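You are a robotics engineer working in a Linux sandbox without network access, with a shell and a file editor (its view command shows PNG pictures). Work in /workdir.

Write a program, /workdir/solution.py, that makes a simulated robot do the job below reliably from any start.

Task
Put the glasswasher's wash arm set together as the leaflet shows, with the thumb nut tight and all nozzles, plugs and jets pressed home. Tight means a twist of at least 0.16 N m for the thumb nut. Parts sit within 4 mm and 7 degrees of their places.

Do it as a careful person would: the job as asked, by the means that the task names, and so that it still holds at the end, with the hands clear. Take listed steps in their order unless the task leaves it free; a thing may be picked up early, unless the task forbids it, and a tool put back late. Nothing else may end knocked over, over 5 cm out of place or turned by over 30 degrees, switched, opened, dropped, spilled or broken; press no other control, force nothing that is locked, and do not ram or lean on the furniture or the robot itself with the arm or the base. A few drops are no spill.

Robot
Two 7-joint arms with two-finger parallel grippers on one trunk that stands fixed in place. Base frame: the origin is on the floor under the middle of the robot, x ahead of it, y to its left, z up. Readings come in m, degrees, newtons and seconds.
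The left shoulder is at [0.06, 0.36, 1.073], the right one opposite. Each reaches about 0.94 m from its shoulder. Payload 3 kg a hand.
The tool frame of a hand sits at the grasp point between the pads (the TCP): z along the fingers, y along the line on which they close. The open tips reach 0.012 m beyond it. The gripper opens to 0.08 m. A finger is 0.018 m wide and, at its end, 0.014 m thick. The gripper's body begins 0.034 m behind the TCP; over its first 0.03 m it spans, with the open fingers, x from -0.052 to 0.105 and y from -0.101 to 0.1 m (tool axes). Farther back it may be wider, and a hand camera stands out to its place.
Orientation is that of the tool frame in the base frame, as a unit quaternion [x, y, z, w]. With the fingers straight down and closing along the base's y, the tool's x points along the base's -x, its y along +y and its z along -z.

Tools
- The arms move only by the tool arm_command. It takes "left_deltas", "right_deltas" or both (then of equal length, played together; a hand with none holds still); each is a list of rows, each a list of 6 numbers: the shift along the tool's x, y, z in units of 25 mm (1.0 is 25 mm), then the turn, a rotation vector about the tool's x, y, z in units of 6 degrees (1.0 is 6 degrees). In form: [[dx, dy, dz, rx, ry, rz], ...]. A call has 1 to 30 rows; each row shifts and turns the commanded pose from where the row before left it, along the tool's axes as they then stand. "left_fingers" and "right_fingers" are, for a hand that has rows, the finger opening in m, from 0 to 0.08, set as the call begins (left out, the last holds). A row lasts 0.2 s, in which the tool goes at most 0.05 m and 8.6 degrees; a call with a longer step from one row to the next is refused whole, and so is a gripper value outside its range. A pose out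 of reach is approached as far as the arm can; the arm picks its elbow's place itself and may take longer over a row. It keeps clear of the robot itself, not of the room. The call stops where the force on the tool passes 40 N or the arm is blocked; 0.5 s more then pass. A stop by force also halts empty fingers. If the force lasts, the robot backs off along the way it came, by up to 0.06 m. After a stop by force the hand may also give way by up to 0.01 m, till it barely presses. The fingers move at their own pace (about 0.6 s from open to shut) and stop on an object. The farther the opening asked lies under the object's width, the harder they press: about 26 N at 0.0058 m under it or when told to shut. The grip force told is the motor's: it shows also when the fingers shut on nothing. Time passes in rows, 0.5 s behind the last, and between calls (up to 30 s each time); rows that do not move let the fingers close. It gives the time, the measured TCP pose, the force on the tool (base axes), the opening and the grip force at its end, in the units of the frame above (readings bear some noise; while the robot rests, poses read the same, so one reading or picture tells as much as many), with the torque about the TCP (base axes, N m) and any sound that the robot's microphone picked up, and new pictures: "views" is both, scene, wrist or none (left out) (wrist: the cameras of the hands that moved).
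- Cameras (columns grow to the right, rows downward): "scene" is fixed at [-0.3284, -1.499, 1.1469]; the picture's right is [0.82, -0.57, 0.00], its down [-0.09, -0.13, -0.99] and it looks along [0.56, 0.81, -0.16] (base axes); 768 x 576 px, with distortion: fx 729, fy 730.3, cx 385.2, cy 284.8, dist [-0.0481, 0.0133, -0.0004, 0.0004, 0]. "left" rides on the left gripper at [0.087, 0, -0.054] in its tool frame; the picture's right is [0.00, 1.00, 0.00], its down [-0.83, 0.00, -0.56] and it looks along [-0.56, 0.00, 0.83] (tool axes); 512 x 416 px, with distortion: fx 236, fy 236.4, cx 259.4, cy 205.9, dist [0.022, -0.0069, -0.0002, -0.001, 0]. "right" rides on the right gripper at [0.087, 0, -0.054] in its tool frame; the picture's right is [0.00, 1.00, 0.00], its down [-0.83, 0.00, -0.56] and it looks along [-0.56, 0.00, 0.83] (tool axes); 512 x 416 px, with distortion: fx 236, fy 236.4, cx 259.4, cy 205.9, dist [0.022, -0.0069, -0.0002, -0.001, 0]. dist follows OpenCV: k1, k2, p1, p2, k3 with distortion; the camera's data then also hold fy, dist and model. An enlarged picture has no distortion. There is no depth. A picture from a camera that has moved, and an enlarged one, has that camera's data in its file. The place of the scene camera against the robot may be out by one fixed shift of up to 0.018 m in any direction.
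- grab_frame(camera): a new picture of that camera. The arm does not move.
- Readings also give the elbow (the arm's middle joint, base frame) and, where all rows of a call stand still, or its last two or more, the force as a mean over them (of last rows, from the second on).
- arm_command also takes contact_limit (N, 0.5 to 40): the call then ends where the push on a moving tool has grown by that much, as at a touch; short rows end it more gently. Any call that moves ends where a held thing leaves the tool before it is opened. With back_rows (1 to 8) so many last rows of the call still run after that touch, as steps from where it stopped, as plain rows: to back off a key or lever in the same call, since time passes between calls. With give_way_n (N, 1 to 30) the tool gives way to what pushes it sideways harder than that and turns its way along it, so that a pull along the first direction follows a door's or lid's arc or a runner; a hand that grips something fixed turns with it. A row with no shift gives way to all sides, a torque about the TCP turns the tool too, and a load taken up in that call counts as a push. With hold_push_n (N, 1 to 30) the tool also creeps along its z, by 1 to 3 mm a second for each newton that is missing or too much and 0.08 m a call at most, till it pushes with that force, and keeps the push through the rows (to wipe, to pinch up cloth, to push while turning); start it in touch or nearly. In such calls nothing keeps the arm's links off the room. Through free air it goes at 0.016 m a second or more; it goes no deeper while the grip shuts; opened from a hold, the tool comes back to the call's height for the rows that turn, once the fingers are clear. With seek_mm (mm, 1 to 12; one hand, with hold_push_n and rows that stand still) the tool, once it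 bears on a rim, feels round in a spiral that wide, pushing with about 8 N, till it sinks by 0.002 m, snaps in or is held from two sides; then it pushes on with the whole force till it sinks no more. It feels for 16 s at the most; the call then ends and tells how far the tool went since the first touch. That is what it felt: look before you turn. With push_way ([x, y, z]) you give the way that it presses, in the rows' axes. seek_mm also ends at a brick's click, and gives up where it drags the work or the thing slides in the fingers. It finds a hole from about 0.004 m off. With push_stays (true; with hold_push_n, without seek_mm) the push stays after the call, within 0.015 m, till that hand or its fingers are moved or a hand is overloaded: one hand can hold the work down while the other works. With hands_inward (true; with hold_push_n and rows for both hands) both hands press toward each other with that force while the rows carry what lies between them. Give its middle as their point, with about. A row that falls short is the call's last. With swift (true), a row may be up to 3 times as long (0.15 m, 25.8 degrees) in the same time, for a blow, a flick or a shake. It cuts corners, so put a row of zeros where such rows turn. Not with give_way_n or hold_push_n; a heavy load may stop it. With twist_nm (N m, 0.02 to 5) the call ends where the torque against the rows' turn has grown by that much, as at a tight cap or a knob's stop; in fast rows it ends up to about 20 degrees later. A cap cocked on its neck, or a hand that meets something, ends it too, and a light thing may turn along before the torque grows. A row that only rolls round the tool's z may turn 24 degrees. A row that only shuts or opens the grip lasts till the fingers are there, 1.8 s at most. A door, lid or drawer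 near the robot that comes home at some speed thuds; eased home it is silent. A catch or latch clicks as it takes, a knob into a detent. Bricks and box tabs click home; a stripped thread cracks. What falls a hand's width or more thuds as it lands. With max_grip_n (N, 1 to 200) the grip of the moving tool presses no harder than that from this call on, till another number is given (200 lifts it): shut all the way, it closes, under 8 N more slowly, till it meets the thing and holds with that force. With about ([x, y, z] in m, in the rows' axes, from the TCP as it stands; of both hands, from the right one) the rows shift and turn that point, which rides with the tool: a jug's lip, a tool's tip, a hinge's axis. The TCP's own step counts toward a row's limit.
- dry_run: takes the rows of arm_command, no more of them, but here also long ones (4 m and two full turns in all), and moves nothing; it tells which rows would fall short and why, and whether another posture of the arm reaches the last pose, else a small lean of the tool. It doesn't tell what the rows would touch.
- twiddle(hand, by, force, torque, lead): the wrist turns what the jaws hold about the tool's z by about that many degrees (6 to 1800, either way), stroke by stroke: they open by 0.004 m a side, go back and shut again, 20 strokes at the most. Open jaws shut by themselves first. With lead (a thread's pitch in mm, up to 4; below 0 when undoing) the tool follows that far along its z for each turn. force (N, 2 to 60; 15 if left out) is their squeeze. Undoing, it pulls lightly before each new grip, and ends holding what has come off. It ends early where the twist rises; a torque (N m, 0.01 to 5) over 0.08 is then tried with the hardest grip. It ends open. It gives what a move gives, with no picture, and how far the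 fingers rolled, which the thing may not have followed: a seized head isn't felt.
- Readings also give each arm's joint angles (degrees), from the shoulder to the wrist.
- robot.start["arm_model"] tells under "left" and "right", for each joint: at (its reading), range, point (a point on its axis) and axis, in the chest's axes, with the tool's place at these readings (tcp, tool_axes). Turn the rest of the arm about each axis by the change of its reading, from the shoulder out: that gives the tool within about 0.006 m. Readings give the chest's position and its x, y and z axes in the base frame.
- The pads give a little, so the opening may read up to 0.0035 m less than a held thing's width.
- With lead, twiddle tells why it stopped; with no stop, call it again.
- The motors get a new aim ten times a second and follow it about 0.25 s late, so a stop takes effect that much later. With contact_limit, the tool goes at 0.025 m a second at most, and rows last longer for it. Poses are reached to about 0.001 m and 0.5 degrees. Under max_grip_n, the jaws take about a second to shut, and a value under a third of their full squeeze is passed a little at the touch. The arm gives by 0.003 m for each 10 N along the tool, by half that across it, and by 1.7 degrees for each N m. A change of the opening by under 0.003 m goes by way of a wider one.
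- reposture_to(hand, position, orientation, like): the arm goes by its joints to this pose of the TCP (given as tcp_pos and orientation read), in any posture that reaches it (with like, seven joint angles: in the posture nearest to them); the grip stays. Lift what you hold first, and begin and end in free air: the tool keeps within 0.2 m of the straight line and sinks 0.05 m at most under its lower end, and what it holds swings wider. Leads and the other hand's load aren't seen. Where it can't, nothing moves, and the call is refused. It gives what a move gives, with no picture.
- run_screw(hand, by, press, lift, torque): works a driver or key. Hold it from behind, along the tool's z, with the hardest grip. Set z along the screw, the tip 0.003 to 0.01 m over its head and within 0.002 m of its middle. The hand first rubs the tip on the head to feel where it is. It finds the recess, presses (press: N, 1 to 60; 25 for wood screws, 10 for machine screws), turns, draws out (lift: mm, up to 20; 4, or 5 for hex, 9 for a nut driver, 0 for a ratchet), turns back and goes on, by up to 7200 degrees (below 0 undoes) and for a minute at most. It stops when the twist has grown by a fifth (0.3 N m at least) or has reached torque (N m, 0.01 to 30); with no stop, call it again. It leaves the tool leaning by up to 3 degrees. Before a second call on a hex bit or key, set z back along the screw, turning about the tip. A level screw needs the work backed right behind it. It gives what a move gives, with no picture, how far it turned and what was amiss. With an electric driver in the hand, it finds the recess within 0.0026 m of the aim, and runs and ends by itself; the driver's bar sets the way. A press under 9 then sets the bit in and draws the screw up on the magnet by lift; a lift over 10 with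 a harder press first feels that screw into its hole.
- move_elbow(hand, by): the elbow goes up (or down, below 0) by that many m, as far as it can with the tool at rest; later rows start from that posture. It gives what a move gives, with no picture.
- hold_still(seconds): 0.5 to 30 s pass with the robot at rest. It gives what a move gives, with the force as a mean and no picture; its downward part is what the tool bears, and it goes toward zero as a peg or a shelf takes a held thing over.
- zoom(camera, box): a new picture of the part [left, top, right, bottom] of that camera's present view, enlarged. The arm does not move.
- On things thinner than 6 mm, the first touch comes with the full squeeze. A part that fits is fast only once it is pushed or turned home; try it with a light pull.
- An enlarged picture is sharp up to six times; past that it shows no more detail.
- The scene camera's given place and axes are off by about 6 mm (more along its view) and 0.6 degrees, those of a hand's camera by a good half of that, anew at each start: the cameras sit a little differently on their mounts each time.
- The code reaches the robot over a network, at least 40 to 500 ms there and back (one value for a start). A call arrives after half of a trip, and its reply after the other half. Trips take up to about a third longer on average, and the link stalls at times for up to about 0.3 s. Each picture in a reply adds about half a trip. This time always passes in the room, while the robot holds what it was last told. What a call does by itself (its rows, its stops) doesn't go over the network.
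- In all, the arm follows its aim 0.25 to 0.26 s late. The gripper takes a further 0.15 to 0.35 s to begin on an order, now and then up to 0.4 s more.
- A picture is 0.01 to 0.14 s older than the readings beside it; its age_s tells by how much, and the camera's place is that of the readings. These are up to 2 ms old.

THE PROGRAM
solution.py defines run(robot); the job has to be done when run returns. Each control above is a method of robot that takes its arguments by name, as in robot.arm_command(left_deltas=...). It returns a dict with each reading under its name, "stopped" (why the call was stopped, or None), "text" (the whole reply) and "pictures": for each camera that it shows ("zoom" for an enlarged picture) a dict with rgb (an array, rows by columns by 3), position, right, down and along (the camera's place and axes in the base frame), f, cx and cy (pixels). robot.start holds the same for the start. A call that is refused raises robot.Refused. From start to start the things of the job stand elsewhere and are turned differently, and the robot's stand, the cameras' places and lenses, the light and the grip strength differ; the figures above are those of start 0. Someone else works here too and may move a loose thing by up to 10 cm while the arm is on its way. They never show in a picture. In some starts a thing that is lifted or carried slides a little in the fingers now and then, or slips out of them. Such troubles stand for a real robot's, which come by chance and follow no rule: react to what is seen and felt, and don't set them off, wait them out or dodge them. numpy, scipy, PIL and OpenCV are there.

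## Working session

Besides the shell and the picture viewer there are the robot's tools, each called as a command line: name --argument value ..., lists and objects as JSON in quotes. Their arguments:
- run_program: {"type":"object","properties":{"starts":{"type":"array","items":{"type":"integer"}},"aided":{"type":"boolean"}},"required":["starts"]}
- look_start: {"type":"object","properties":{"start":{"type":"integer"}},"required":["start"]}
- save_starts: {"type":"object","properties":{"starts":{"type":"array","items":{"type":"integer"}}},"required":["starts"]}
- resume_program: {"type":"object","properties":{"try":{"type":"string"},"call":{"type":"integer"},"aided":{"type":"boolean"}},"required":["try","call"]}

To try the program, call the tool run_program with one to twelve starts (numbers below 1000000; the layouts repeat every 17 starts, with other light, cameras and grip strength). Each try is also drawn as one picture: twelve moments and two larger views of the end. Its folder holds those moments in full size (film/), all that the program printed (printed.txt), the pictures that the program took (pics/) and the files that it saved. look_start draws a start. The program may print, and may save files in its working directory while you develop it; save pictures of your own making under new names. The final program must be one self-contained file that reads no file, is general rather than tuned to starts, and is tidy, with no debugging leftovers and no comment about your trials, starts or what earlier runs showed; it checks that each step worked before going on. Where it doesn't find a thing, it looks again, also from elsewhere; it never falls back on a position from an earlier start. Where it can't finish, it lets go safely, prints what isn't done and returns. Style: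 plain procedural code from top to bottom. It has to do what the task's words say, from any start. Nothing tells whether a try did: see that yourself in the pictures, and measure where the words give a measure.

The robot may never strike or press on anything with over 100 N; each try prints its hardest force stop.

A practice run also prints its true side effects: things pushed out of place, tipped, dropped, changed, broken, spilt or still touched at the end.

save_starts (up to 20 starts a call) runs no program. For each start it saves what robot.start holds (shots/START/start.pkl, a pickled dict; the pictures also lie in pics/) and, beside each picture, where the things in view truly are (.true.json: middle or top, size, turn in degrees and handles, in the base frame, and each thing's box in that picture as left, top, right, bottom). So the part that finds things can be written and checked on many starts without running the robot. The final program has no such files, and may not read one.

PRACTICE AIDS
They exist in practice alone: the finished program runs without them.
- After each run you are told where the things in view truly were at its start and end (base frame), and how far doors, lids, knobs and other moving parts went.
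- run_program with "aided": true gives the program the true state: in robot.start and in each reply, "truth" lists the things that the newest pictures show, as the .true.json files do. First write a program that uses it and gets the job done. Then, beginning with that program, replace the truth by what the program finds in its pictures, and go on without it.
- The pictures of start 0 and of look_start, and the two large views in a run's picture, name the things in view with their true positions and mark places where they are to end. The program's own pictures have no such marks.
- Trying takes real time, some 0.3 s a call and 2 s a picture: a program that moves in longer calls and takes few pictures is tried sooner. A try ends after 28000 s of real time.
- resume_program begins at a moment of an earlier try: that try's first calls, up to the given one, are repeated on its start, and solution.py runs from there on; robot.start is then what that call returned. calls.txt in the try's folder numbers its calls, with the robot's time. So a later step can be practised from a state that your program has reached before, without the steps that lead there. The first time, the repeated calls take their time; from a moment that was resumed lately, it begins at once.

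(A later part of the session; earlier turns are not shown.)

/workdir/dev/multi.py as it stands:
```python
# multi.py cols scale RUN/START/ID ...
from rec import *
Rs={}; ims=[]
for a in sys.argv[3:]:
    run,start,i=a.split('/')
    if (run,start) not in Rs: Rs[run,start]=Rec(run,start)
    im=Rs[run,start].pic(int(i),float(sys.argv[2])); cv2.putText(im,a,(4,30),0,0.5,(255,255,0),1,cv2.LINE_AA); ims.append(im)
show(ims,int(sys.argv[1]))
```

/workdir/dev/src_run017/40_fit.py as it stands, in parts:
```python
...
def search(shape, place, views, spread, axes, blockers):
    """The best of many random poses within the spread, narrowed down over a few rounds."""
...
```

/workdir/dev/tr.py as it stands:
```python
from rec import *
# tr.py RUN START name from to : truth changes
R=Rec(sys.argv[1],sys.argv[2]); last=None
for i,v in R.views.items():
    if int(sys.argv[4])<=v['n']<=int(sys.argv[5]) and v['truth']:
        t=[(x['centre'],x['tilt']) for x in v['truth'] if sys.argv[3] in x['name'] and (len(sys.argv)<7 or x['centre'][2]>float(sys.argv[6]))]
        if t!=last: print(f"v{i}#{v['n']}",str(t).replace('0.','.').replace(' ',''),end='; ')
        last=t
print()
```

View /workdir/pics/s.png

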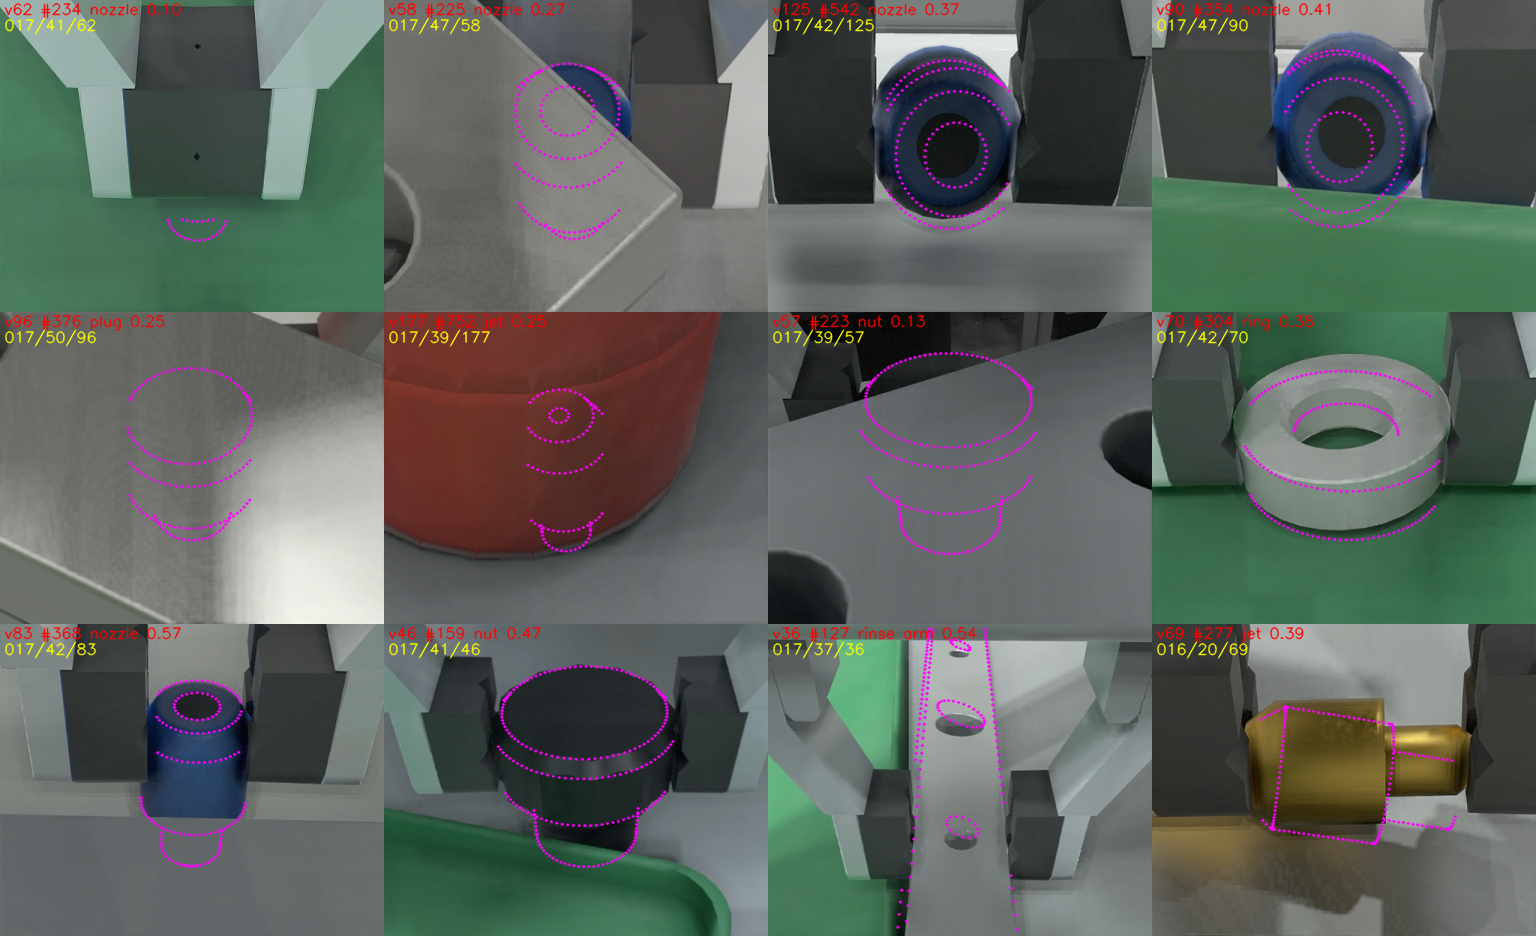

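```bash
cd /workdir && cat > dev/a.py <<'E'
import re,glob,collections,numpy as np
S=collections.defaultdict(dict)
for f in sorted(glob.glob('/workdir/runs/01[567]_*/log.txt')):
    for n,l in enumerate(open(f),1):
        m=re.search(r'fit look_with_load (.+?) v\[(\d+)\] s=([\d.]+) d(\S+ \S+ \S+) r(\S+ \S+ \S+) ?(.*)',l)
        if m:
            k=f.split('/')[-2].replace('_start','/')+'/'+m[2]
            S[m[1]][k]=max(S[m[1]].get(k,0),float(m[3]))
for k,v in S.items():
    v=sorted((s,i) for i,s in v.items()); print(k,len(v),np.percentile([x[0] for x in v],[5,10,25,50,90]).round(2))
    print('   ',v[:16])
E
python3 dev/a.py
```

```text
strainer 101 [0.96 0.97 0.98 0.98 0.99]
    [(0.92, '015/24/16'), (0.95, '015/31/16'), (0.95, '017/37/16'), (0.96, '015/24/46'), (0.96, '016/31/17'), (0.96, '017/37/17'), (0.96, '017/43/17'), (0.97, '015/20/76'), (0.97, '015/21/36'), (0.97, '015/24/36'), (0.97, '015/24/56'), (0.97, '015/25/101'), (0.97, '015/25/33'), (0.97, '015/30/27'), (0.97, '015/31/46'), (0.97, '016/33/17')]
ring 70 [0.79 0.83 0.85 0.9  0.96]
    [(0.55, '016/30/23'), (0.56, '016/30/22'), (0.79, '017/39/33'), (0.79, '017/43/42'), (0.8, '015/30/33'), (0.82, '016/20/33'), (0.82, '017/47/23'), (0.83, '016/22/43'), (0.83, '016/28/34'), (0.83, '017/38/45'), (0.83, '017/41/22'), (0.84, '016/20/34'), (0.84, '016/28/33'), (0.84, '016/30/82'), (0.84, '016/30/83'), (0.84, '017/38/46')]
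wash arm 38 [0.85 0.86 0.87 0.89 0.92]
    [(0.83, '017/50/29'), (0.84, '016/33/30'), (0.85, '016/30/30'), (0.86, '015/30/50'), (0.86, '017/38/29'), (0.86, '017/42/48'), (0.86, '017/47/30'), (0.87, '016/18/29'), (0.87, '016/28/40'), (0.87, '016/28/41'), (0.87, '016/33/29'), (0.87, '017/41/29'), (0.87, '017/50/30'), (0.88, '016/20/41'), (0.88, '017/35/29'), (0.88, '017/38/30')]
rinse arm 34 [0.78 0.87 0.91 0.94 0.97]
    [(0.7, '016/30/65'), (0.72, '016/30/64'), (0.81, '017/42/67'), (0.86, '017/42/66'), (0.89, '016/31/37'), (0.9, '017/35/37'), (0.9, '017/38/40'), (0.91, '016/22/38'), (0.91, '017/41/37'), (0.92, '016/21/41'), (0.92, '017/39/48'), (0.93, '016/31/36'), (0.93, '016/33/37'), (0.93, '017/38/39'), (0.93, '017/47/41'), (0.94, '016/18/37')]
nut 32 [0.54 0.54 0.58 0.6  0.63]
    [(0.52, '017/41/49'), (0.53, '017/41/48'), (0.54, '016/28/60'), (0.54, '017/39/59'), (0.57, '016/33/48'), (0.57, '016/33/49'), (0.57, '017/39/60'), (0.57, '017/50/49'), (0.58, '017/47/54'), (0.59, '016/20/62'), (0.59, '016/28/59'), (0.59, '016/30/89'), (0.6, '016/18/49'), (0.6, '016/20/63'), (0.6, '016/31/48'), (0.6, '016/31/49')]
plug 318 [0.6  0.62 0.68 0.73 0.83]
    [(0.36, '016/18/170'), (0.44, '016/18/161'), (0.46, '017/50/97'), (0.5, '016/30/183'), (0.54, '016/18/134'), (0.56, '016/18/191'), (0.57, '016/18/143'), (0.57, '016/18/82'), (0.58, '016/18/63'), (0.58, '017/50/98'), (0.6, '016/18/60'), (0.6, '016/18/69'), (0.6, '016/18/80'), (0.6, '016/18/81'), (0.6, '016/18/87'), (0.6, '016/18/96')]
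jet 484 [0.41 0.53 0.71 0.76 0.86]
    [(0.1, '017/38/150'), (0.26, '016/33/101'), (0.27, '016/33/183'), (0.29, '016/33/192'), (0.29, '017/39/198'), (0.31, '016/33/180'), (0.31, '016/33/189'), (0.31, '016/33/195'), (0.31, '017/39/178'), (0.34, '016/33/107'), (0.34, '016/33/110'), (0.34, '017/47/155'), (0.35, '016/33/104'), (0.37, '016/33/199'), (0.37, '016/33/89'), (0.37, '017/39/199')]
nozzle 376 [0.45 0.57 0.67 0.75 0.85]
    [(0.2, '017/35/59'), (0.33, '017/42/126'), (0.35, '016/22/130'), (0.35, '017/47/93'), (0.37, '016/22/65'), (0.38, '017/47/105'), (0.38, '017/47/91'), (0.38, '017/47/95'), (0.38, '017/47/99'), (0.39, '017/47/103'), (0.39, '017/47/94'), (0.4, '017/47/98'), (0.41, '017/42/127'), (0.41, '017/47/92'), (0.41, '017/47/97'), (0.43, '017/42/129')]
```

```bash
cd /workdir/dev && python3 multi.py 4 0.75 017/38/150 016/33/101 016/33/183 017/39/178 017/47/155 017/35/59 017/42/126 016/22/130 017/47/93 017/47/91 016/18/170 017/50/97
```

```text
(no output)
```

View /workdir/pics/s.png

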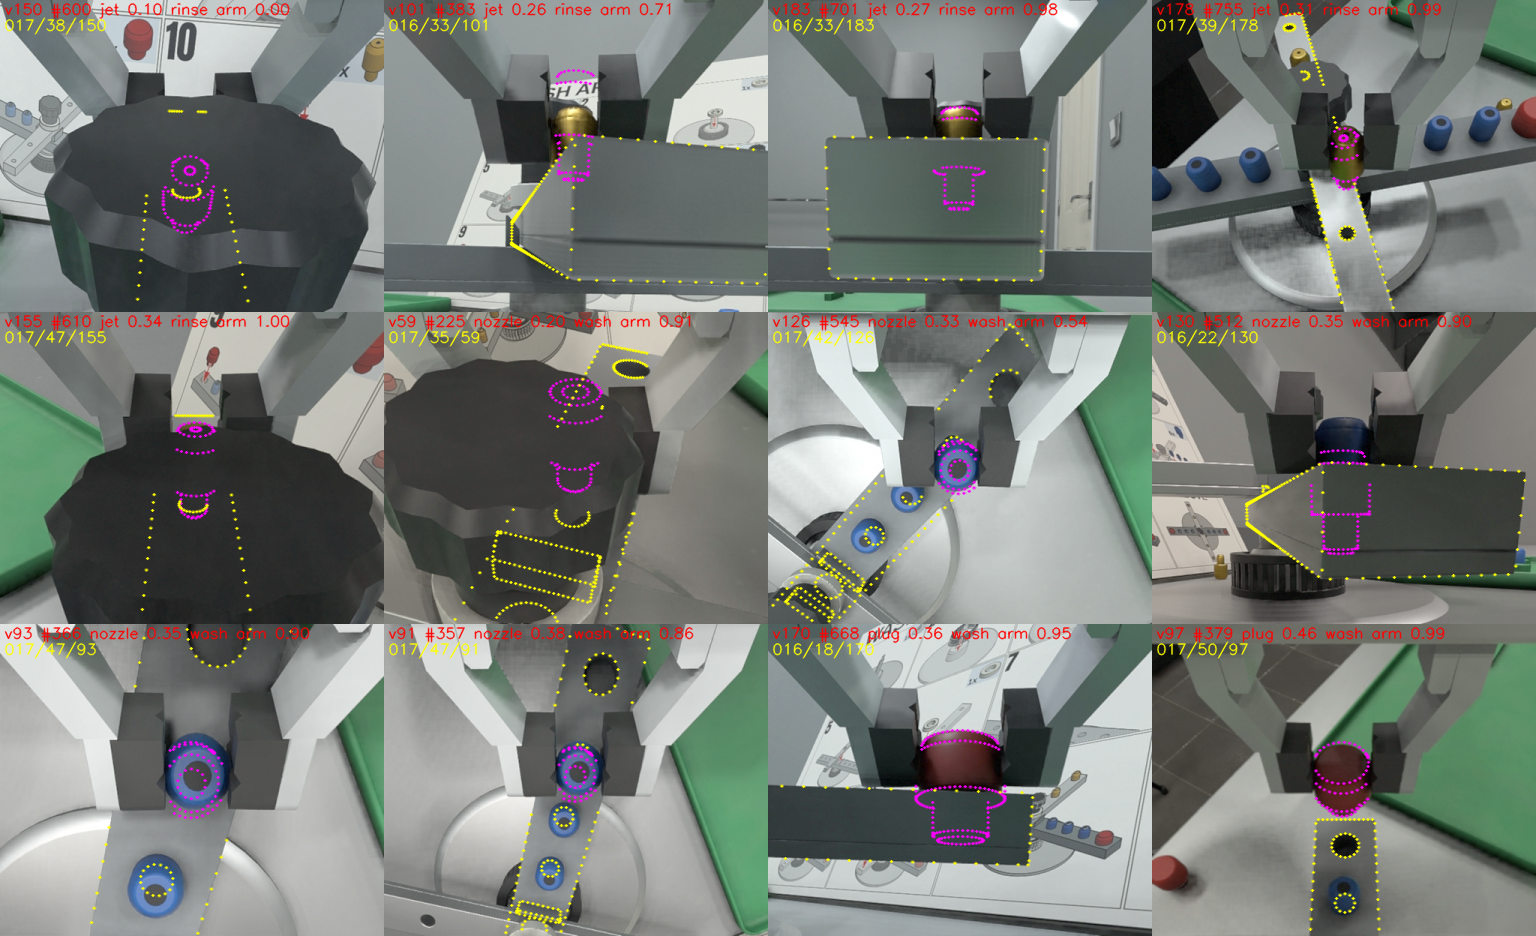

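```bash
cd /workdir && cat > dev/ins.py <<'E'
import re,glob,sys
for f in sorted(glob.glob(f'/workdir/runs/{sys.argv[1]}_*/log.txt')):
    print(f.split('/')[-2]); cur=None
    for n,l in enumerate(open(f),1):
        s=l.strip()
        if s.startswith('> insert') or s.startswith('> press_home'):
            if cur: print('  ',cur)
            m=re.search(r'<(.+?) \[(\S+), (\S+), \S+\]>(?: P\[(\S+), (\S+),)?',s)
            r=f"r{((float(m[2])-float(m[4]))**2+(float(m[3])-float(m[5]))**2)**.5:.0f}" if m[4] else m[1]
            cur=f"{n} {s.split()[1]} {r}:"
        elif s.startswith(('> take','> survey','> add_part')):
            if cur: print('  ',cur)
            cur=None
        elif cur:
            if s.startswith('> dip_in'): cur+=' dip'
            if 'snap' in s and s.startswith('#'): cur+=' SNAP'
            if s.startswith('< peg_over_hole'): cur+=' '+str([round(float(x)*1000,1) for x in re.search(r'\[([^\[]*)\]\)',s)[1].split(',')]).replace(' ','')
            if s.startswith('< peg_height'): cur+=f' h={float(s.split()[2])*1000:.1f}'
            if s.startswith('> press_in'): cur+=' press'
            if 'TROUBLE' in s: cur+=' !!'+s[10:60]
    if cur: print('  ',cur)
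E
python3 dev/ins.py 017 | grep -v "^   [0-9]* insert r[0-9]*: [^ ]* dip [^ ]* press SNAP h=-\?[01]\.[0-9]$" | cut -c1-330
```

```text
017_start35
   308 insert r40: [-0.2,-0.5,4.7] dip [-2.7,-0.3,-0.8] [-0.1,0.4,3.5] dip [2.9,0.2,-0.6] [1.9,1.1,3.6] dip [-0.1,0.4,-4.5] press SNAP h=2.6
   388 press_home nozzle: press h=0.3
   425 insert r40: [0.8,-1.4,4.0] dip [2.4,-0.8,-0.6] [0.9,-1.0,3.1] dip [-1.4,0.3,-3.7] press SNAP h=-0.0
   831 insert r130: [-0.8,-1.5,1.6] dip [0.9,-3.1,-2.9] [0.3,-1.9,3.2] dip [0.1,-1.8,-3.5] press [-0.2,-1.6,-3.3] [-0.7,-1.4,3.3] dip [-0.6,0.2,-6.0] press SNAP h=-1.1
   988 insert r58: [-0.8,0.3,3.6] dip [-0.7,0.2,-2.7] press [1.2,0.2,-4.4] [-0.6,-0.5,3.1] dip [-3.0,1.4,-0.5] [0.1,-0.3,3.6] dip [1.9,2.5,-0.1] [-1.3,0.2,2.3] dip [-4.2,-0.4,0.1] [0.8,-0.0,2.9] dip [1.2,2.0,0.6] [-2.9,0.7,2.6] dip [-1.4,0.5,-0.2] press [-0.4,1.1,-0.8] !! insert the jet did not go into its hole
   1304 insert r108: [1.2,1.9,5.0] dip [1.2,-3.6,-1.0] [1.9,1.1,3.2] dip [2.0,-2.5,0.0] [2.3,1.6,3.5] dip [-0.1,0.2,-2.3] press SNAP h=-0.7
017_start37
017_start38
   563 insert r69: [-0.7,0.9,3.6] dip [-2.1,1.3,-0.6] [-0.8,1.8,3.0] dip [-0.2,0.3,-3.7] press [-0.3,0.1,-6.5] h=2.1
   621 press_home nozzle: press SNAP h=0.9
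   718 insert r98: [-1.2,0.5,3.4] dip [-1.9,1.1,-0.6] [-1.1,1.3,2.6] dip [0.3,0.1,-4.6] press SNAP h=-0.2
   868 insert r98: [0.1,-0.8,3.3] dip [2.4,0.8,0.3] [-1.0,-0.8,3.3] dip [0.2,0.1,-4.7] press SNAP h=-0.1
   1046 insert r58: [1.1,-1.9,3.5] dip [2.8,-0.5,-0.0] [1.4,-0.9,3.2] dip [-0.5,-0.2,-2.0] press SNAP h=0.0
017_start39
   434 insert r40: [-0.2,-0.1,3.5] dip [-2.1,0.0,-1.0] [-0.3,-0.8,2.4] dip [0.6,0.4,-3.2] press [0.9,0.5,-5.9] h=2.4
   493 press_home nozzle: press SNAP h=0.9
   579 insert r69: [-0.3,1.4,4.0] dip [-0.1,-0.1,-4.2] press SNAP h=2.5
   610 press_home nozzle: press h=0.3
   914 insert r130: [0.1,-0.7,2.4] dip [-0.8,-2.6,-0.6] [-0.4,0.3,3.1] dip [-1.9,-0.0,-5.3] press SNAP h=-0.5
   1043 insert r58: [-1.1,1.4,3.2] dip [0.6,-0.1,-3.1] press SNAP h=3.1
   1074 press_home jet: press h=3.6 !! press_home a jet is not pressed home
   1131 press_home jet: press h=3.5 !! press_home a jet is not pressed home
   1185 press_home jet: press h=3.4 !! press_home a jet is not pressed home
   1242 press_home jet: press h=0.9
   1342 insert r108: [-1.1,1.6,3.0] dip [-1.8,8.1,-0.4] [-0.9,0.8,3.2] dip [-1.0,0.2,-1.9] press [-1.4,0.2,-4.9] h=3.3
   1401 press_home jet: press SNAP h=0.3
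   1459 insert r108: [-0.7,-1.0,3.3] dip [-0.5,0.4,-8.6] press [-0.3,1.0,-9.8] h=1.7
   1496 press_home jet: press h=1.2
017_start41
   301 insert r40: [0.4,0.7,5.5] dip [-0.7,0.0,-4.1] press SNAP h=2.0
   337 press_home nozzle: press h=0.5
   671 insert r98: [1.0,0.9,3.8] dip [3.4,-2.1,-2.9] [1.7,0.5,3.5] dip [-0.1,-1.2,0.4] press [0.5,-1.4,0.5] [2.7,0.4,3.8] dip [3.5,-5.8,1.3] [0.1,0.7,3.7] dip [1.0,-1.2,0.1] press [1.8,-1.6,0.1] [3.2,-0.9,4.3] dip [3.5,-2.1,-2.5] [-0.6,1.3,3.8] dip [-2.0,1.2,1.1] !! insert the nozzle did not go into its hole
   880 insert r98: [0.4,0.0,4.0] dip [-0.9,0.4,-3.1] press SNAP h=-2.8
   931 insert r98: [-0.6,0.6,2.2] dip [-0.1,0.1,-6.7] press SNAP h=2.4
   963 press_home nozzle: press h=0.6
   1000 insert r130: [0.8,0.5,3.5] dip [1.7,-2.4,-0.5] [-0.3,-0.2,3.0] dip [-0.4,-0.3,-0.7] press [2.8,0.1,-6.3] h=2.6
   1059 press_home plug: press SNAP h=-0.0
   1095 insert r130: [-1.1,-0.7,4.1] dip [-1.2,-2.5,-0.6] [-0.9,-1.0,3.7] dip [-0.8,0.0,-5.2] press SNAP h=4.6
   1149 press_home plug: press h=0.9
   1186 insert r58: [0.4,0.7,3.8] dip [1.8,1.5,-2.2] press SNAP !! peg_height the rinse arm is not where it was
   1251 press_home jet: press h=-0.0
   1288 insert r58: [0.2,0.3,2.9] dip [-0.3,0.4,-2.8] press SNAP h=2.6
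   1320 press_home jet: press h=0.7
   1411 insert r108: [1.0,1.0,3.9] dip [-1.1,-6.3,-1.1] [-0.0,-0.5,3.4] dip [0.4,4.3,-0.5] [0.8,-0.7,4.4] dip [1.0,0.1,-3.0] press SNAP h=-0.4
017_start42
   730 insert r98: [-0.5,-1.1,4.5] dip [-0.0,3.0,-1.9] [-0.1,-1.7,3.7] dip [-0.9,1.6,-1.5] press SNAP h=-0.2
   805 insert r98: !! insert the wash arm is not where it was
   871 insert r98: [-1.5,-0.1,2.8] dip [-0.9,-1.6,-2.6] press [-1.0,-2.4,-2.4] [-0.2,-0.6,2.9] dip [0.3,2.7,-7.2] press SNAP !! peg_height the wash arm is not where it was
   969 press_home nozzle: press h=0.6
   1056 insert r130: [-1.2,-0.9,3.8] dip [-0.2,2.0,-1.3] [-1.1,-1.6,3.4] dip [-0.2,0.7,-5.7] press SNAP !! peg_height the plug is not where it was
   1155 press_home plug: press h=-0.6
   1242 insert r58: [2.0,0.1,2.8] dip [3.6,-0.2,-0.5] [1.9,-0.1,3.5] dip [2.7,0.1,-3.9] press SNAP h=5.2
   1294 press_home jet: press h=0.5
017_start43
   525 insert r98: [-0.3,0.8,3.3] dip [1.7,-1.7,-1.1] [0.8,0.0,2.8] dip [-1.5,0.1,-4.1] press SNAP h=2.1
   580 press_home nozzle: press h=1.0
   1027 insert r108: [0.8,1.6,4.8] dip [1.7,5.8,-0.0] [0.4,0.7,2.7] dip [-0.0,-0.2,-2.6] press SNAP h=-0.6
017_start47
   370 insert r40: [-0.5,0.1,3.2] dip [0.0,0.2,-2.5] press SNAP h=2.9
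   401 press_home nozzle: press h=0.2
   649 insert r98: [-1.2,0.5,3.8] dip [-1.2,1.7,-1.7] press [-0.6,2.6,-1.4] [-1.1,1.4,3.5] dip [-2.4,0.5,-2.3] press [-1.9,0.7,-2.1] [-3.2,0.8,3.5] dip [-2.2,1.6,-2.2] press [-1.6,2.7,-1.7] [0.8,1.6,3.1] dip [1.9,-0.4,-4.9] press SNAP h=4.1
   774 press_home nozzle: press h=0.7
   863 insert r130: [0.4,1.4,4.5] dip [-1.5,2.5,-1.3] [0.2,1.3,3.5] dip [-0.1,-0.3,-5.9] press SNAP h=-0.8
   938 insert r58: [-1.7,1.1,3.5] dip [-4.4,0.1,-0.1] [0.0,0.6,2.9] dip [0.2,0.0,-1.5] press [0.4,-0.1,-4.1] [-2.0,0.7,4.7] dip [-3.7,-0.8,0.1] [0.1,1.5,2.7] dip [0.7,-0.1,-2.2] press [-0.6,-0.1,-3.2] [-2.0,0.3,3.6] dip [-0.9,-0.1,-0.4] press [0.1,-0.1,-1.5] [1.5,0.5,3.1] dip [-0.2,1.8,0.4] press SNAP h=0.5
   1125 insert r58: [-0.8,1.1,3.2] dip [-3.1,-2.0,-0.2] [-0.8,0.4,2.6] dip [-0.9,0.2,-3.4] press SNAP h=0.2
   1200 insert r108: [0.3,0.4,4.3] dip [0.9,2.7,-0.5] [0.5,0.7,4.7] dip [-4.9,-2.2,-0.7] [-1.6,-0.1,3.0] dip [0.2,-0.0,-1.7] press SNAP h=0.5
   1296 insert r108: [-0.6,-1.6,3.9] dip [-1.3,-1.2,-2.5] press [-2.0,-0.6,-1.7] [-0.1,-1.2,3.5] dip [-0.9,0.0,-2.8] press [-0.8,0.1,-5.6] h=2.3
   1364 press_home jet: press SNAP h=0.5
017_start50
   607 insert r98: [0.2,0.9,3.0] dip [-0.5,-0.0,-7.1] press SNAP h=-2.5
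   760 insert r58: [0.7,0.4,3.2] dip [2.5,-0.1,-0.2] [0.7,-0.3,2.8] dip [-0.2,-0.6,-1.4] press SNAP !! peg_height the jet is not where it was
   848 press_home jet: press h=0.2
```

```bash
cd /workdir/dev && cat mv.py | head -30; for r in 011 015 016 017; do echo == $r; python3 mv.py $r 2>&1 | cut -c1-200 | head -40; done; grep -c "slipped" ../runs/01[1567]_*/log.txt | grep -v ":0"; grep -h "left the\|slid\|thud" ../runs/01[1567]_*/log.txt | grep -v "> slide\|fit " | sed 's/.*\] //' | sort | uniq -c | sort -rn | head
```

```text
from rec import *
import glob,re
# mv.py RUN : level moves of things that no hand held
for d in sorted(glob.glob(f'/workdir/runs/{sys.argv[1]}_start*')):
    s=d.split('start')[-1]; R=Rec(sys.argv[1],s); known={}
    out=[]
    for i,v in R.views.items():
        if not v['truth']: continue
        cur={}
        for x in v['truth']:
            if 'centre' in x: cur.setdefault(x['name'],[]).append(np.array(x['centre']))
        for name,L in cur.items():
            K=known.setdefault(name,[])
            for c in L:
                if c[2]>0.76 and name!='spindle hub': continue
                if all(np.linalg.norm(c-k)>0.012 for k in K):
                    if i>8 or name=='spindle hub' and K:
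                        near=min(K,key=lambda k:np.linalg.norm(k-c)) if K else None
                        out.append(f"{name}@#{v['n']} {c.tolist()} d={np.linalg.norm(near-c) if K else -1:.3f} tcp{np.round(v['view']['tool'][:3,3],2).tolist()}")
                    K.append(c)
    print(s,*out,sep='\n   ')
== 011
1
   wash nozzle@#491 [0.807, -0.25, 0.753] d=0.156 tcp[0.5, -0.24, 0.83]
   flushing plug@#672 [0.564, -0.179, 0.755] d=0.148 tcp[0.55, -0.17, 0.82]
   flushing plug@#852 [0.779, -0.25, 0.751] d=0.085 tcp[0.78, -0.26, 0.81]
13
14
   intake strainer@#49 [0.526, 0.321, 0.754] d=0.051 tcp[0.58, 0.31, 0.77]
3
   bearing ring@#72 [0.496, 0.164, 0.744] d=0.077 tcp[0.46, 0.1, 0.76]
   bearing ring@#253 [0.604, 0.299, 0.748] d=0.032 tcp[0.56, 0.31, 1.15]
5
   bearing ring@#100 [0.528, 0.202, 0.748] d=0.049 tcp[0.54, 0.2, 1.15]
   wash arm@#166 [0.555, 0.202, 0.757] d=-1.000 tcp[0.57, 0.29, 1.15]
6
   rinse arm@#191 [0.806, -0.3, 0.747] d=0.668 tcp[0.79, -0.27, 0.81]
   flushing plug@#550 [0.805, -0.25, 0.752] d=0.384 tcp[0.58, 0.39, 1.15]
   flushing plug@#660 [0.805, -0.324, 0.752] d=0.074 tcp[0.49, 0.35, 1.15]
8
   spindle hub@#40 [0.565, 0.074, 0.787] d=0.079 tcp[0.64, 0.05, 0.91]
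   rinse arm@#156 [0.63, 0.298, 0.751] d=0.020 tcp[0.66, 0.3, 0.81]
== 015
18
   intake strainer@#65 [0.528, 0.349, 0.754] d=0.106 tcp[0.54, 0.35, 1.15]
20
   intake strainer@#65 [0.654, 0.301, 0.754] d=0.053 tcp[0.59, 0.31, 1.15]
21
   intake strainer@#69 [0.553, 0.175, 0.754] d=0.198 tcp[0.54, 0.16, 1.15]
22
   intake strainer@#66 [0.552, 0.2, 0.754] d=0.140 tcp[0.54, 0.21, 1.15]
24
   intake strainer@#65 [0.502, 0.35, 0.754] d=0.071 tcp[0.44, 0.35, 1.15]
25
   intake strainer@#65 [0.554, 0.274, 0.754] d=0.182 tcp[0.64, 0.31, 1.15]
28
   intake strainer@#65 [0.48, 0.325, 0.754] d=0.155 tcp[0.49, 0.3, 1.15]
30
   intake strainer@#65 [0.554, 0.399, 0.754] d=0.313 tcp[0.54, 0.3, 1.15]
   bearing ring@#146 [0.555, 0.401, 0.748] d=0.154 tcp[0.57, 0.39, 1.15]
   rinse arm@#266 [0.805, 0.397, 0.751] d=0.456 tcp[0.79, 0.4, 0.82]
   rinse arm@#277 [0.791, 0.397, 0.751] d=0.014 tcp[0.58, 0.33, 1.15]
   rinse arm@#422 [0.777, 0.397, 0.751] d=0.014 tcp[0.5, 0.37, 1.15]
   rinse arm@#530 [0.75, 0.399, 0.751] d=0.027 tcp[0.49, 0.33, 1.15]
   rinse arm@#606 [0.805, 0.451, 0.751] d=0.054 tcp[0.79, 0.44, 0.82]
   rinse arm@#617 [0.793, 0.444, 0.751] d=0.014 tcp[0.51, 0.4, 1.15]
31
   intake strainer@#65 [0.503, 0.301, 0.754] d=0.073 tcp[0.49, 0.31, 1.15]
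33
   intake strainer@#67 [0.653, 0.312, 0.754] d=0.115 tcp[0.64, 0.27, 1.15]
== 016
18
   flushing plug@#235 [0.712, -0.418, 0.751] d=0.139 tcp[0.71, -0.43, 0.81]
   flushing plug@#250 [0.829, -0.374, 0.751] d=0.125 tcp[0.82, -0.38, 0.81]
   flushing plug@#457 [0.804, -0.202, 0.751] d=0.048 tcp[0.54, 0.35, 1.15]
   flushing plug@#687 [0.832, -0.227, 0.751] d=0.038 tcp[0.57, 0.44, 1.15]
20
   spindle hub@#44 [0.59, -0.005, 0.787] d=0.068 tcp[0.7, 0.28, 0.83]
   intake strainer@#69 [0.628, 0.402, 0.754] d=0.140 tcp[0.59, 0.3, 1.15]
   rinse arm@#176 [0.63, 0.279, 0.751] d=0.123 tcp[0.66, 0.28, 0.82]
   wash nozzle@#335 [0.768, -0.442, 0.747] d=0.022 tcp[0.83, -0.36, 0.81]
   wash nozzle@#335 [0.956, -0.64, 0.752] d=0.273 tcp[0.83, -0.36, 0.81]
   wash nozzle@#335 [0.859, -0.688, 0.752] d=0.108 tcp[0.83, -0.36, 0.81]
   wash nozzle@#335 [0.738, -0.617, 0.759] d=0.140 tcp[0.83, -0.36, 0.81]
   wash nozzle@#335 [0.782, -0.717, 0.753] d=0.082 tcp[0.83, -0.36, 0.81]
   flushing plug@#335 [0.874, -0.676, 0.756] d=0.597 tcp[0.83, -0.36, 0.81]
   flushing plug@#335 [0.799, -0.712, 0.757] d=0.083 tcp[0.83, -0.36, 0.81]
   rinse jet@#335 [0.363, -0.25, 0.006] d=0.764 tcp[0.83, -0.36, 0.81]
21
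   rinse arm@#137 [0.551, 0.196, 0.751] d=0.060 tcp[0.57, 0.17, 0.81]
   spindle hub@#389 [0.689, -0.546, 0.8] d=0.510 tcp[0.51, -0.09, 0.76]
   wash nozzle@#389 [0.445, -0.189, 0.748] d=0.029 tcp[0.51, -0.09, 0.76]
   wash nozzle@#389 [0.844, -0.127, 0.008] d=0.773 tcp[0.51, -0.09, 0.76]
22
   wash nozzle@#219 [0.528, 0.199, 0.751] d=0.261 tcp[0.54, 0.21, 0.82]
25
28
   spindle hub@#44 [0.478, 0.13, 0.787] d=0.068 tcp[0.62, 0.25, 0.83]
   intake strainer@#69 [0.48, 0.325, 0.754] d=0.155 tcp[0.5, 0.31, 1.15]
   wash nozzle@#343 [0.506, 0.349, 0.751] d=0.294 tcp[0.52, 0.39, 1.15]
30
   rinse arm@#233 [0.555, 0.407, 0.755] d=0.228 tcp[0.58, 0.41, 0.81]
   rinse arm@#272 [0.803, 0.398, 0.747] d=0.248 tcp[0.58, 0.33, 1.15]
   flushing plug@#533 [0.489, -0.295, 0.758] d=0.089 tcp[0.4, -0.31, 0.82]
31
   flushing plug@#227 [0.781, -0.249, 0.752] d=0.236 tcp[0.49, 0.3, 1.15]
33
   spindle hub@#434 [0.723, 0.053, 0.787] d=0.097 tcp[0.6, -0.02, 0.86]
== 017
35
   flushing plug@#424 [0.557, -0.181, 0.755] d=0.149 tcp[0.55, -0.17, 0.81]
   flushing plug@#440 [0.825, -0.353, 0.751] d=0.195 tcp[0.83, -0.34, 0.81]
   rinse jet@#609 [0.577, 0.351, 0.755] d=0.267 tcp[0.54, 0.35, 1.16]
37
   bearing ring@#135 [0.585, 0.383, 0.748] d=0.061 tcp[0.66, 0.27, 0.81]
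   rinse arm@#135 [0.629, 0.263, 0.747] d=0.112 tcp[0.66, 0.27, 0.81]
38
   rinse arm@#131 [0.551, 0.197, 0.751] d=0.060 tcp[0.57, 0.18, 0.82]
39
   spindle hub@#45 [0.484, -0.104, 0.787] d=0.081 tcp[0.64, 0.09, 0.82]
   intake strainer@#70 [0.779, -0.525, 0.75] d=0.630 tcp[0.55, 0.2, 1.15]
   wash nozzle@#493 [0.532, 0.199, 0.752] d=0.259 tcp[0.54, 0.21, 0.81]
41
   wash nozzle@#234 [0.38, -0.092, 0.756] d=0.083 tcp[0.43, -0.17, 0.77]
   wash nozzle@#355 [0.454, 0.452, 0.752] d=0.481 tcp[0.53, -0.11, 0.82]
   wash nozzle@#371 [0.702, -0.323, 0.748] d=0.272 tcp[0.45, 0.44, 0.82]
   wash nozzle@#465 [0.427, 0.351, 0.751] d=0.105 tcp[0.47, 0.44, 1.15]
42
   intake strainer@#83 [0.729, 0.275, 0.754] d=0.085 tcp[0.64, 0.3, 1.15]
   bearing ring@#134 [0.523, 0.026, 0.744] d=0.051 tcp[0.52, -0.02, 0.81]
   wash arm@#224 [0.88, 0.524, 0.753] d=-1.000 tcp[0.59, 0.35, 1.15]
   wash nozzle@#513 [0.878, -0.426, 0.747] d=0.232 tcp[0.68, 0.33, 1.15]
   spindle hub@#683 [0.624, 0.078, 0.787] d=0.030 tcp[0.69, 0.37, 1.15]
   rinse jet@#841 [0.653, -0.226, 0.75] d=0.154 tcp[0.65, -0.22, 0.81]
43
   flushing plug@#422 [0.73, -0.304, 0.755] d=0.053 tcp[0.7, -0.02, 0.86]
   flushing plug@#448 [0.881, -0.422, 0.751] d=0.169 tcp[0.87, -0.42, 0.81]
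47
   rinse arm@#133 [0.824, 0.486, 0.747] d=0.503 tcp[0.8, 0.46, 0.81]
50
   wash nozzle@#318 [0.558, -0.511, 0.75] d=0.099 tcp[0.48, -0.46, 0.82]
../runs/011_start6/log.txt:1
     64   !! TROUBLE slide_on the hub is not where it was
      5   !! TROUBLE slide_on the left hand was stopped on its way (out of reach)
      4 stopped in row 4 (right hand): the held thing left the tool; the commanded pose is now the measured one stopped in row 4 (right hand): the held thing left the tool; the commanded pose is now the measured one
      4 stopped in row 3 (right hand): the held thing left the tool; the commanded pose is now the measured one stopped in row 3 (right hand): the held thing left the tool; the commanded pose is now the measured one
      2 stopped in row 6 (right hand): the held thing left the tool; the commanded pose is now the measured one stopped in row 6 (right hand): the held thing left the tool; the commanded pose is now the measured one
      2 stopped in row 5 (right hand): the held thing left the tool; the commanded pose is now the measured one stopped in row 5 (right hand): the held thing left the tool; the commanded pose is now the measured one
      2   !! TROUBLE slide_on the strainer is not on the spindle
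      1 stopped in row 5 (right hand): the force on the tool passed its limit at 40 N (the readings are from after the stop); the commanded pose is now the measured one the right wrist leant on something, up to 24 N heard: thud, thud, thud stops so far: 1, the hardest at 40 N stopped in row 5 (right hand): the force on the tool passed its limit at 40 N (the readings are from after the stop); the commanded pose is now the measured one
      1 stopped in row 4 (right hand): the held thing left the tool; the commanded pose is now the measured one heard: thud stopped in row 4 (right hand): the held thing left the tool; the commanded pose is now the measured one
      1 stopped in row 1 (left hand): the held thing left the tool; the commanded pose is now the measured one stopped in row 1 (left hand): the held thing left the tool; the commanded pose is now the measured one
```

```bash
cd /workdir && sed -n '62,92p;272,293p' runs/017_start42/log.txt | cut -c1-190; cd dev; python3 tr.py 017 42 "spindle hub" 380 700 | cut -c1-120 | awk 'NR%2==1' | head -40
```

```text
  #48 t=92.7  n=1 fingers=0.0 | l p[716.2, 193.1, 766.4] F[0.1, -0.1, -0.2] T[-0.02, 0.01, 0.01] w56.9 g45.0 q[1, 56, 5, 83, 48, 64, 48] 
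  fit take strainer v[14] s=0.93 d[0.2, 0.3, 0.6] r[1.6, -0.5, -0.0] err[-0.4, -0.1, 0.8]
  #50 t=94.5  n=4 | l p[716.7, 192.8, 801.2] F[-0.5, 0.5, 0.1] T[-0.01, -0.02, -0.02] w56.9 g44.9 q[0, 52, 4, 85, 48, 65, 49] 
 < best_spin ((0.0232, <hub [642.5, 52.1, 740.2]>, P[642.5, 52.1, 752.2]z[0.0, 0.0, 1.0]y180.0), 0) 0.0s
 > slide_on left <hub [642.5, 52.1, 740.2]> P[642.5, 52.1, 752.2]z[0.0, 0.0, 1.0]y180.0
  #51 t=104.1  n=30 | l p[642.5, 51.5, 912.3] F[0.5, -0.5, -0.5] T[0.0, -0.01, -0.02] w56.9 g45.7 q[11, 31, 19, 101, -12, 50, -70] 
  #52 t=106.6  n=9 | l p[642.3, 50.4, 882.9] F[0.3, -1.3, -0.8] T[0.02, 0.01, 0.0] w56.9 g45.5 q[37, 45, 3, 83, -46, 81, -46] 
  fit sees_hub hub v[15] s=0.58 d[-0.0, -0.2, 0.0] r[0.0, 0.0, 0.0] err[1.5, -1.1, 0.2]
  fit look_with_load strainer v[16] s=0.98 d[0.0, 0.0, 0.3] r[-0.1, 0.0, -0.0] err[1.2, -1.3, 0.7]
  fit sight_spindle spindle v[16] s=0.73 d[0.1, -0.2, 0.0] r[-0.0, -0.0, -0.0] 
  #55 t=108.5  n=2 | l p[642.5, 50.3, 878.4] F[-0.9, -0.4, -0.3] T[0.01, 0.01, 0.01] w56.9 g45.1 q[37, 46, 3, 83, -46, 81, -46] 
  #56 t=109.5  n=2 | l p[642.4, 50.4, 873.3] F[-0.2, -0.9, 0.4] T[0.02, 0.02, 0.0] w56.9 g45.0 q[37, 46, 3, 83, -46, 81, -45] 
  #57 t=110.6  n=2 | l p[641.4, 50.1, 868.1] F[-0.6, 0.4, -0.6] T[0.0, 0.0, 0.01] w56.9 g44.6 q[37, 47, 3, 82, -46, 81, -45] 
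  fit look_with_load strainer v[17] s=0.99 d[0.0, 0.0, 0.2] r[-0.0, 0.0, 0.0] err[1.3, -0.3, 1.1]
  fit sight_spindle spindle v[17] s=0.78 d[0.2, 0.3, 0.0] r[0.0, -0.0, 0.0] 
  #59 t=112.1  n=2 | l p[642.3, 51.0, 863.4] F[-0.5, 0.7, -0.3] T[-0.04, -0.02, 0.0] w56.9 g44.6 q[37, 47, 3, 82, -46, 81, -45] 
  > work_past left P[642.8, 52.2, 752.2]z[0.0, 0.0, 1.0]y180.0 0.7702
   #60 t=118.5  n=30 contact_limit=4 | l p[642.1, 50.7, 797.1] F[0.4, -0.3, -0.6] T[0.0, 0.02, 0.0] w56.9 g45.2 q[38, 55, 2, 79, -47, 77, -42] stopped in row 28 (left hand): the force on the
   #61 t=120.3  n=9 contact_limit=4 | l p[642.0, 50.5, 796.8] F[-0.5, -0.6, 0.2] T[-0.02, 0.01, -0.01] w56.9 g44.9 q[38, 55, 2, 79, -47, 77, -42] stopped in row 6 (left hand): the force on t
   #62 t=121.7  n=8 contact_limit=4 | l p[641.7, 51.0, 796.8] F[0.2, 1.1, 0.3] T[0.0, 0.0, 0.01] w56.9 g44.8 q[37, 56, 2, 77, -45, 79, -41] stopped in row 3 (left hand): the force on the too
   #63 t=124.7  n=18 contact_limit=4 | l p[644.0, 50.4, 798.7] F[-0.8, -0.6, 0.5] T[-0.01, 0.02, 0.02] w56.9 g44.8 q[37, 54, 2, 79, -47, 77, -42] stopped in row 12 (left hand): the force on 
   #64 t=126.5  n=11 contact_limit=4 | l p[643.5, 50.1, 798.7] F[0.0, 0.3, 0.8] T[-0.03, -0.01, -0.01] w56.9 g45.3 q[38, 54, 2, 80, -47, 77, -42] stopped in row 5 (left hand): the force on t
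   #65 t=127.8  n=11 contact_limit=4 | l p[644.5, 51.3, 799.5] F[-0.8, 0.4, 1.1] T[-0.02, 0.06, -0.03] w56.9 g44.9 q[37, 55, 2, 77, -45, 79, -42] stopped in row 3 (left hand): the force on t
   #66 t=131.4  n=18 contact_limit=4 | l p[641.8, 51.1, 796.7] F[0.5, -0.6, -0.6] T[-0.01, 0.01, -0.01] w56.9 g44.9 q[38, 54, 2, 80, -47, 77, -42] stopped in row 14 (left hand): the force on
   #67 t=133.3  n=8 contact_limit=4 | l p[641.8, 50.7, 796.3] F[0.0, 0.0, 0.1] T[0.01, 0.01, 0.02] w56.9 g45.1 q[38, 54, 2, 80, -47, 77, -42] stopped in row 7 (left hand): the force on the t
   #68 t=134.7  n=7 contact_limit=4 | l p[641.4, 51.6, 796.3] F[-1.5, -0.1, 1.3] T[-0.01, -0.01, -0.04] w56.9 g44.5 q[38, 56, 2, 77, -45, 79, -41] stopped in row 3 (left hand): the force on 
   #69 t=138.6  n=18 contact_limit=4 | l p[642.2, 50.0, 796.8] F[-0.2, -0.1, 0.4] T[0.01, 0.02, 0.05] w56.9 g45.1 q[38, 55, 2, 79, -46, 77, -42] stopped in row 16 (left hand): the force on t
   #70 t=140.3  n=8 contact_limit=4 | l p[641.4, 49.2, 796.4] F[-1.6, 0.6, 0.1] T[0.02, 0.06, -0.02] w56.9 g44.9 q[38, 55, 2, 79, -47, 77, -42] stopped in row 6 (left hand): the force on the
   #71 t=141.7  n=7 contact_limit=4 | l p[642.0, 50.9, 796.6] F[0.0, 0.2, 0.8] T[0.03, -0.01, -0.03] w56.9 g44.8 q[37, 55, 2, 78, -45, 78, -41] stopped in row 4 (left hand): the force on the
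   !! TROUBLE work_past the strainer caught on the spindle
> withdraw
  fit look_with_load wash arm v[47] s=0.88 d[-0.0, 0.1, 0.0] r[0.0, -0.0, -0.0] err[0.7, 0.7, -0.1]
  fit sight_spindle spindle v[47] s=0.76 d[-0.3, 1.0, -0.0] r[-0.0, -0.0, -0.0] 
  #196 t=349.3  n=3 | l p[654.6, 13.4, 867.7] F[0.0, 0.0, -1.0] T[-0.04, -0.02, 0.01] w32.0 g44.9 q[24, 38, 8, 94, -7, 48, -40] 
  #197 t=350.4  n=2 | l p[654.0, 12.4, 862.9] F[0.5, 0.4, -1.7] T[-0.05, -0.04, 0.0] w32.0 g44.8 q[23, 39, 8, 94, -7, 47, -41] 
  #198 t=351.4  n=2 | l p[654.2, 12.3, 858.2] F[-0.2, 0.4, -1.0] T[-0.07, -0.04, 0.02] w32.0 g45.0 q[23, 39, 8, 94, -7, 47, -41] 
  fit look_with_load wash arm v[48] s=0.86 d[-0.0, 0.0, -0.0] r[0.0, -0.0, -0.0] err[0.5, 0.2, 0.5]
  #200 t=352.9  n=2 | l p[654.4, 12.3, 853.2] F[0.2, 0.8, -2.6] T[-0.08, 0.01, 0.0] w32.0 g44.7 q[24, 40, 8, 94, -7, 46, -41] 
  > work_past left P[642.8, 53.1, 782.2]z[0.0, 0.0, 1.0]y-75.0 0.8192
   #201 t=356.8  n=20 contact_limit=4 | l p[653.4, 12.0, 835.5] F[-0.7, -0.6, 0.0] T[0.03, 0.03, 0.01] w32.0 g45.0 q[24, 42, 8, 94, -7, 45, -40] stopped in row 16 (left hand): the force on t
   #202 t=358.7  n=8 contact_limit=4 | l p[653.2, 12.1, 835.3] F[-0.8, 0.0, -0.4] T[0.04, 0.06, 0.05] w32.0 g45.3 q[24, 42, 8, 94, -7, 45, -40] stopped in row 6 (left hand): the force on the
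   #203 t=360.4  n=11 contact_limit=4 | l p[656.9, 13.4, 835.4] F[-1.7, -1.4, 0.6] T[0.03, 0.04, 0.06] w32.0 g45.2 q[24, 42, 7, 93, -6, 45, -35] stopped in row 5 (left hand): the force on th
   #204 t=363.4  n=18 contact_limit=4 | l p[655.7, 12.8, 837.1] F[-0.4, -0.3, -0.1] T[-0.03, 0.05, 0.02] w32.0 g45.2 q[23, 42, 8, 94, -8, 45, -41] stopped in row 12 (left hand): the force on
   #205 t=365.3  n=11 contact_limit=4 | l p[656.0, 12.9, 837.0] F[-0.1, 0.9, 0.2] T[0.01, 0.02, 0.03] w32.0 g45.1 q[24, 42, 8, 93, -8, 45, -40] stopped in row 6 (left hand): the force on the
   #206 t=366.8  n=11 contact_limit=4 | l p[659.7, 14.0, 837.2] F[0.1, -0.5, -0.1] T[0.0, 0.0, -0.02] w32.0 g45.2 q[24, 42, 7, 93, -7, 45, -36] stopped in row 4 (left hand): the force on the
   #207 t=370.5  n=18 contact_limit=4 | l p[653.3, 13.5, 835.6] F[-1.2, -0.5, -0.6] T[-0.02, 0.03, 0.04] w32.0 g45.0 q[23, 41, 8, 94, -7, 44, -39] stopped in row 15 (left hand): the force on
   #208 t=372.4  n=8 contact_limit=4 | l p[652.6, 13.2, 835.0] F[-0.7, -0.3, 0.4] T[-0.02, 0.01, 0.01] w32.0 g45.0 q[24, 42, 8, 94, -8, 45, -40] stopped in row 6 (left hand): the force on th
   #209 t=374.2  n=11 contact_limit=4 | l p[656.8, 14.6, 835.3] F[-0.7, -0.8, -0.1] T[-0.01, -0.02, 0.03] w32.0 g44.8 q[24, 42, 7, 93, -6, 45, -35] stopped in row 6 (left hand): the force on
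   #210 t=377.9  n=18 contact_limit=4 | l p[652.8, 11.9, 835.6] F[-0.4, 0.0, -1.3] T[-0.04, -0.03, -0.02] w32.0 g44.7 q[23, 42, 8, 94, -8, 45, -40] stopped in row 15 (left hand): the force o
   #211 t=379.7  n=8 contact_limit=4 | l p[652.3, 11.8, 835.3] F[-0.3, 0.5, -0.6] T[-0.03, -0.02, -0.01] w32.0 g45.2 q[24, 41, 8, 94, -8, 45, -40] stopped in row 6 (left hand): the force on 
   #212 t=381.6  n=11 contact_limit=4 | l p[657.4, 13.3, 835.4] F[0.0, 1.0, -1.0] T[-0.05, 0.02, 0.03] w32.0 g44.9 q[24, 42, 7, 93, -7, 46, -34] stopped in row 6 (left hand): the force on th
   !! TROUBLE work_past the wash arm caught on the spindle
> withdraw
v87#384 [([.64,.053,.787],0)]; v147#638 [([.639,.053,.787],0)]; v156#675 [([.64,.054,.798],9)]; v157#683 [([.624,.078,.7
```

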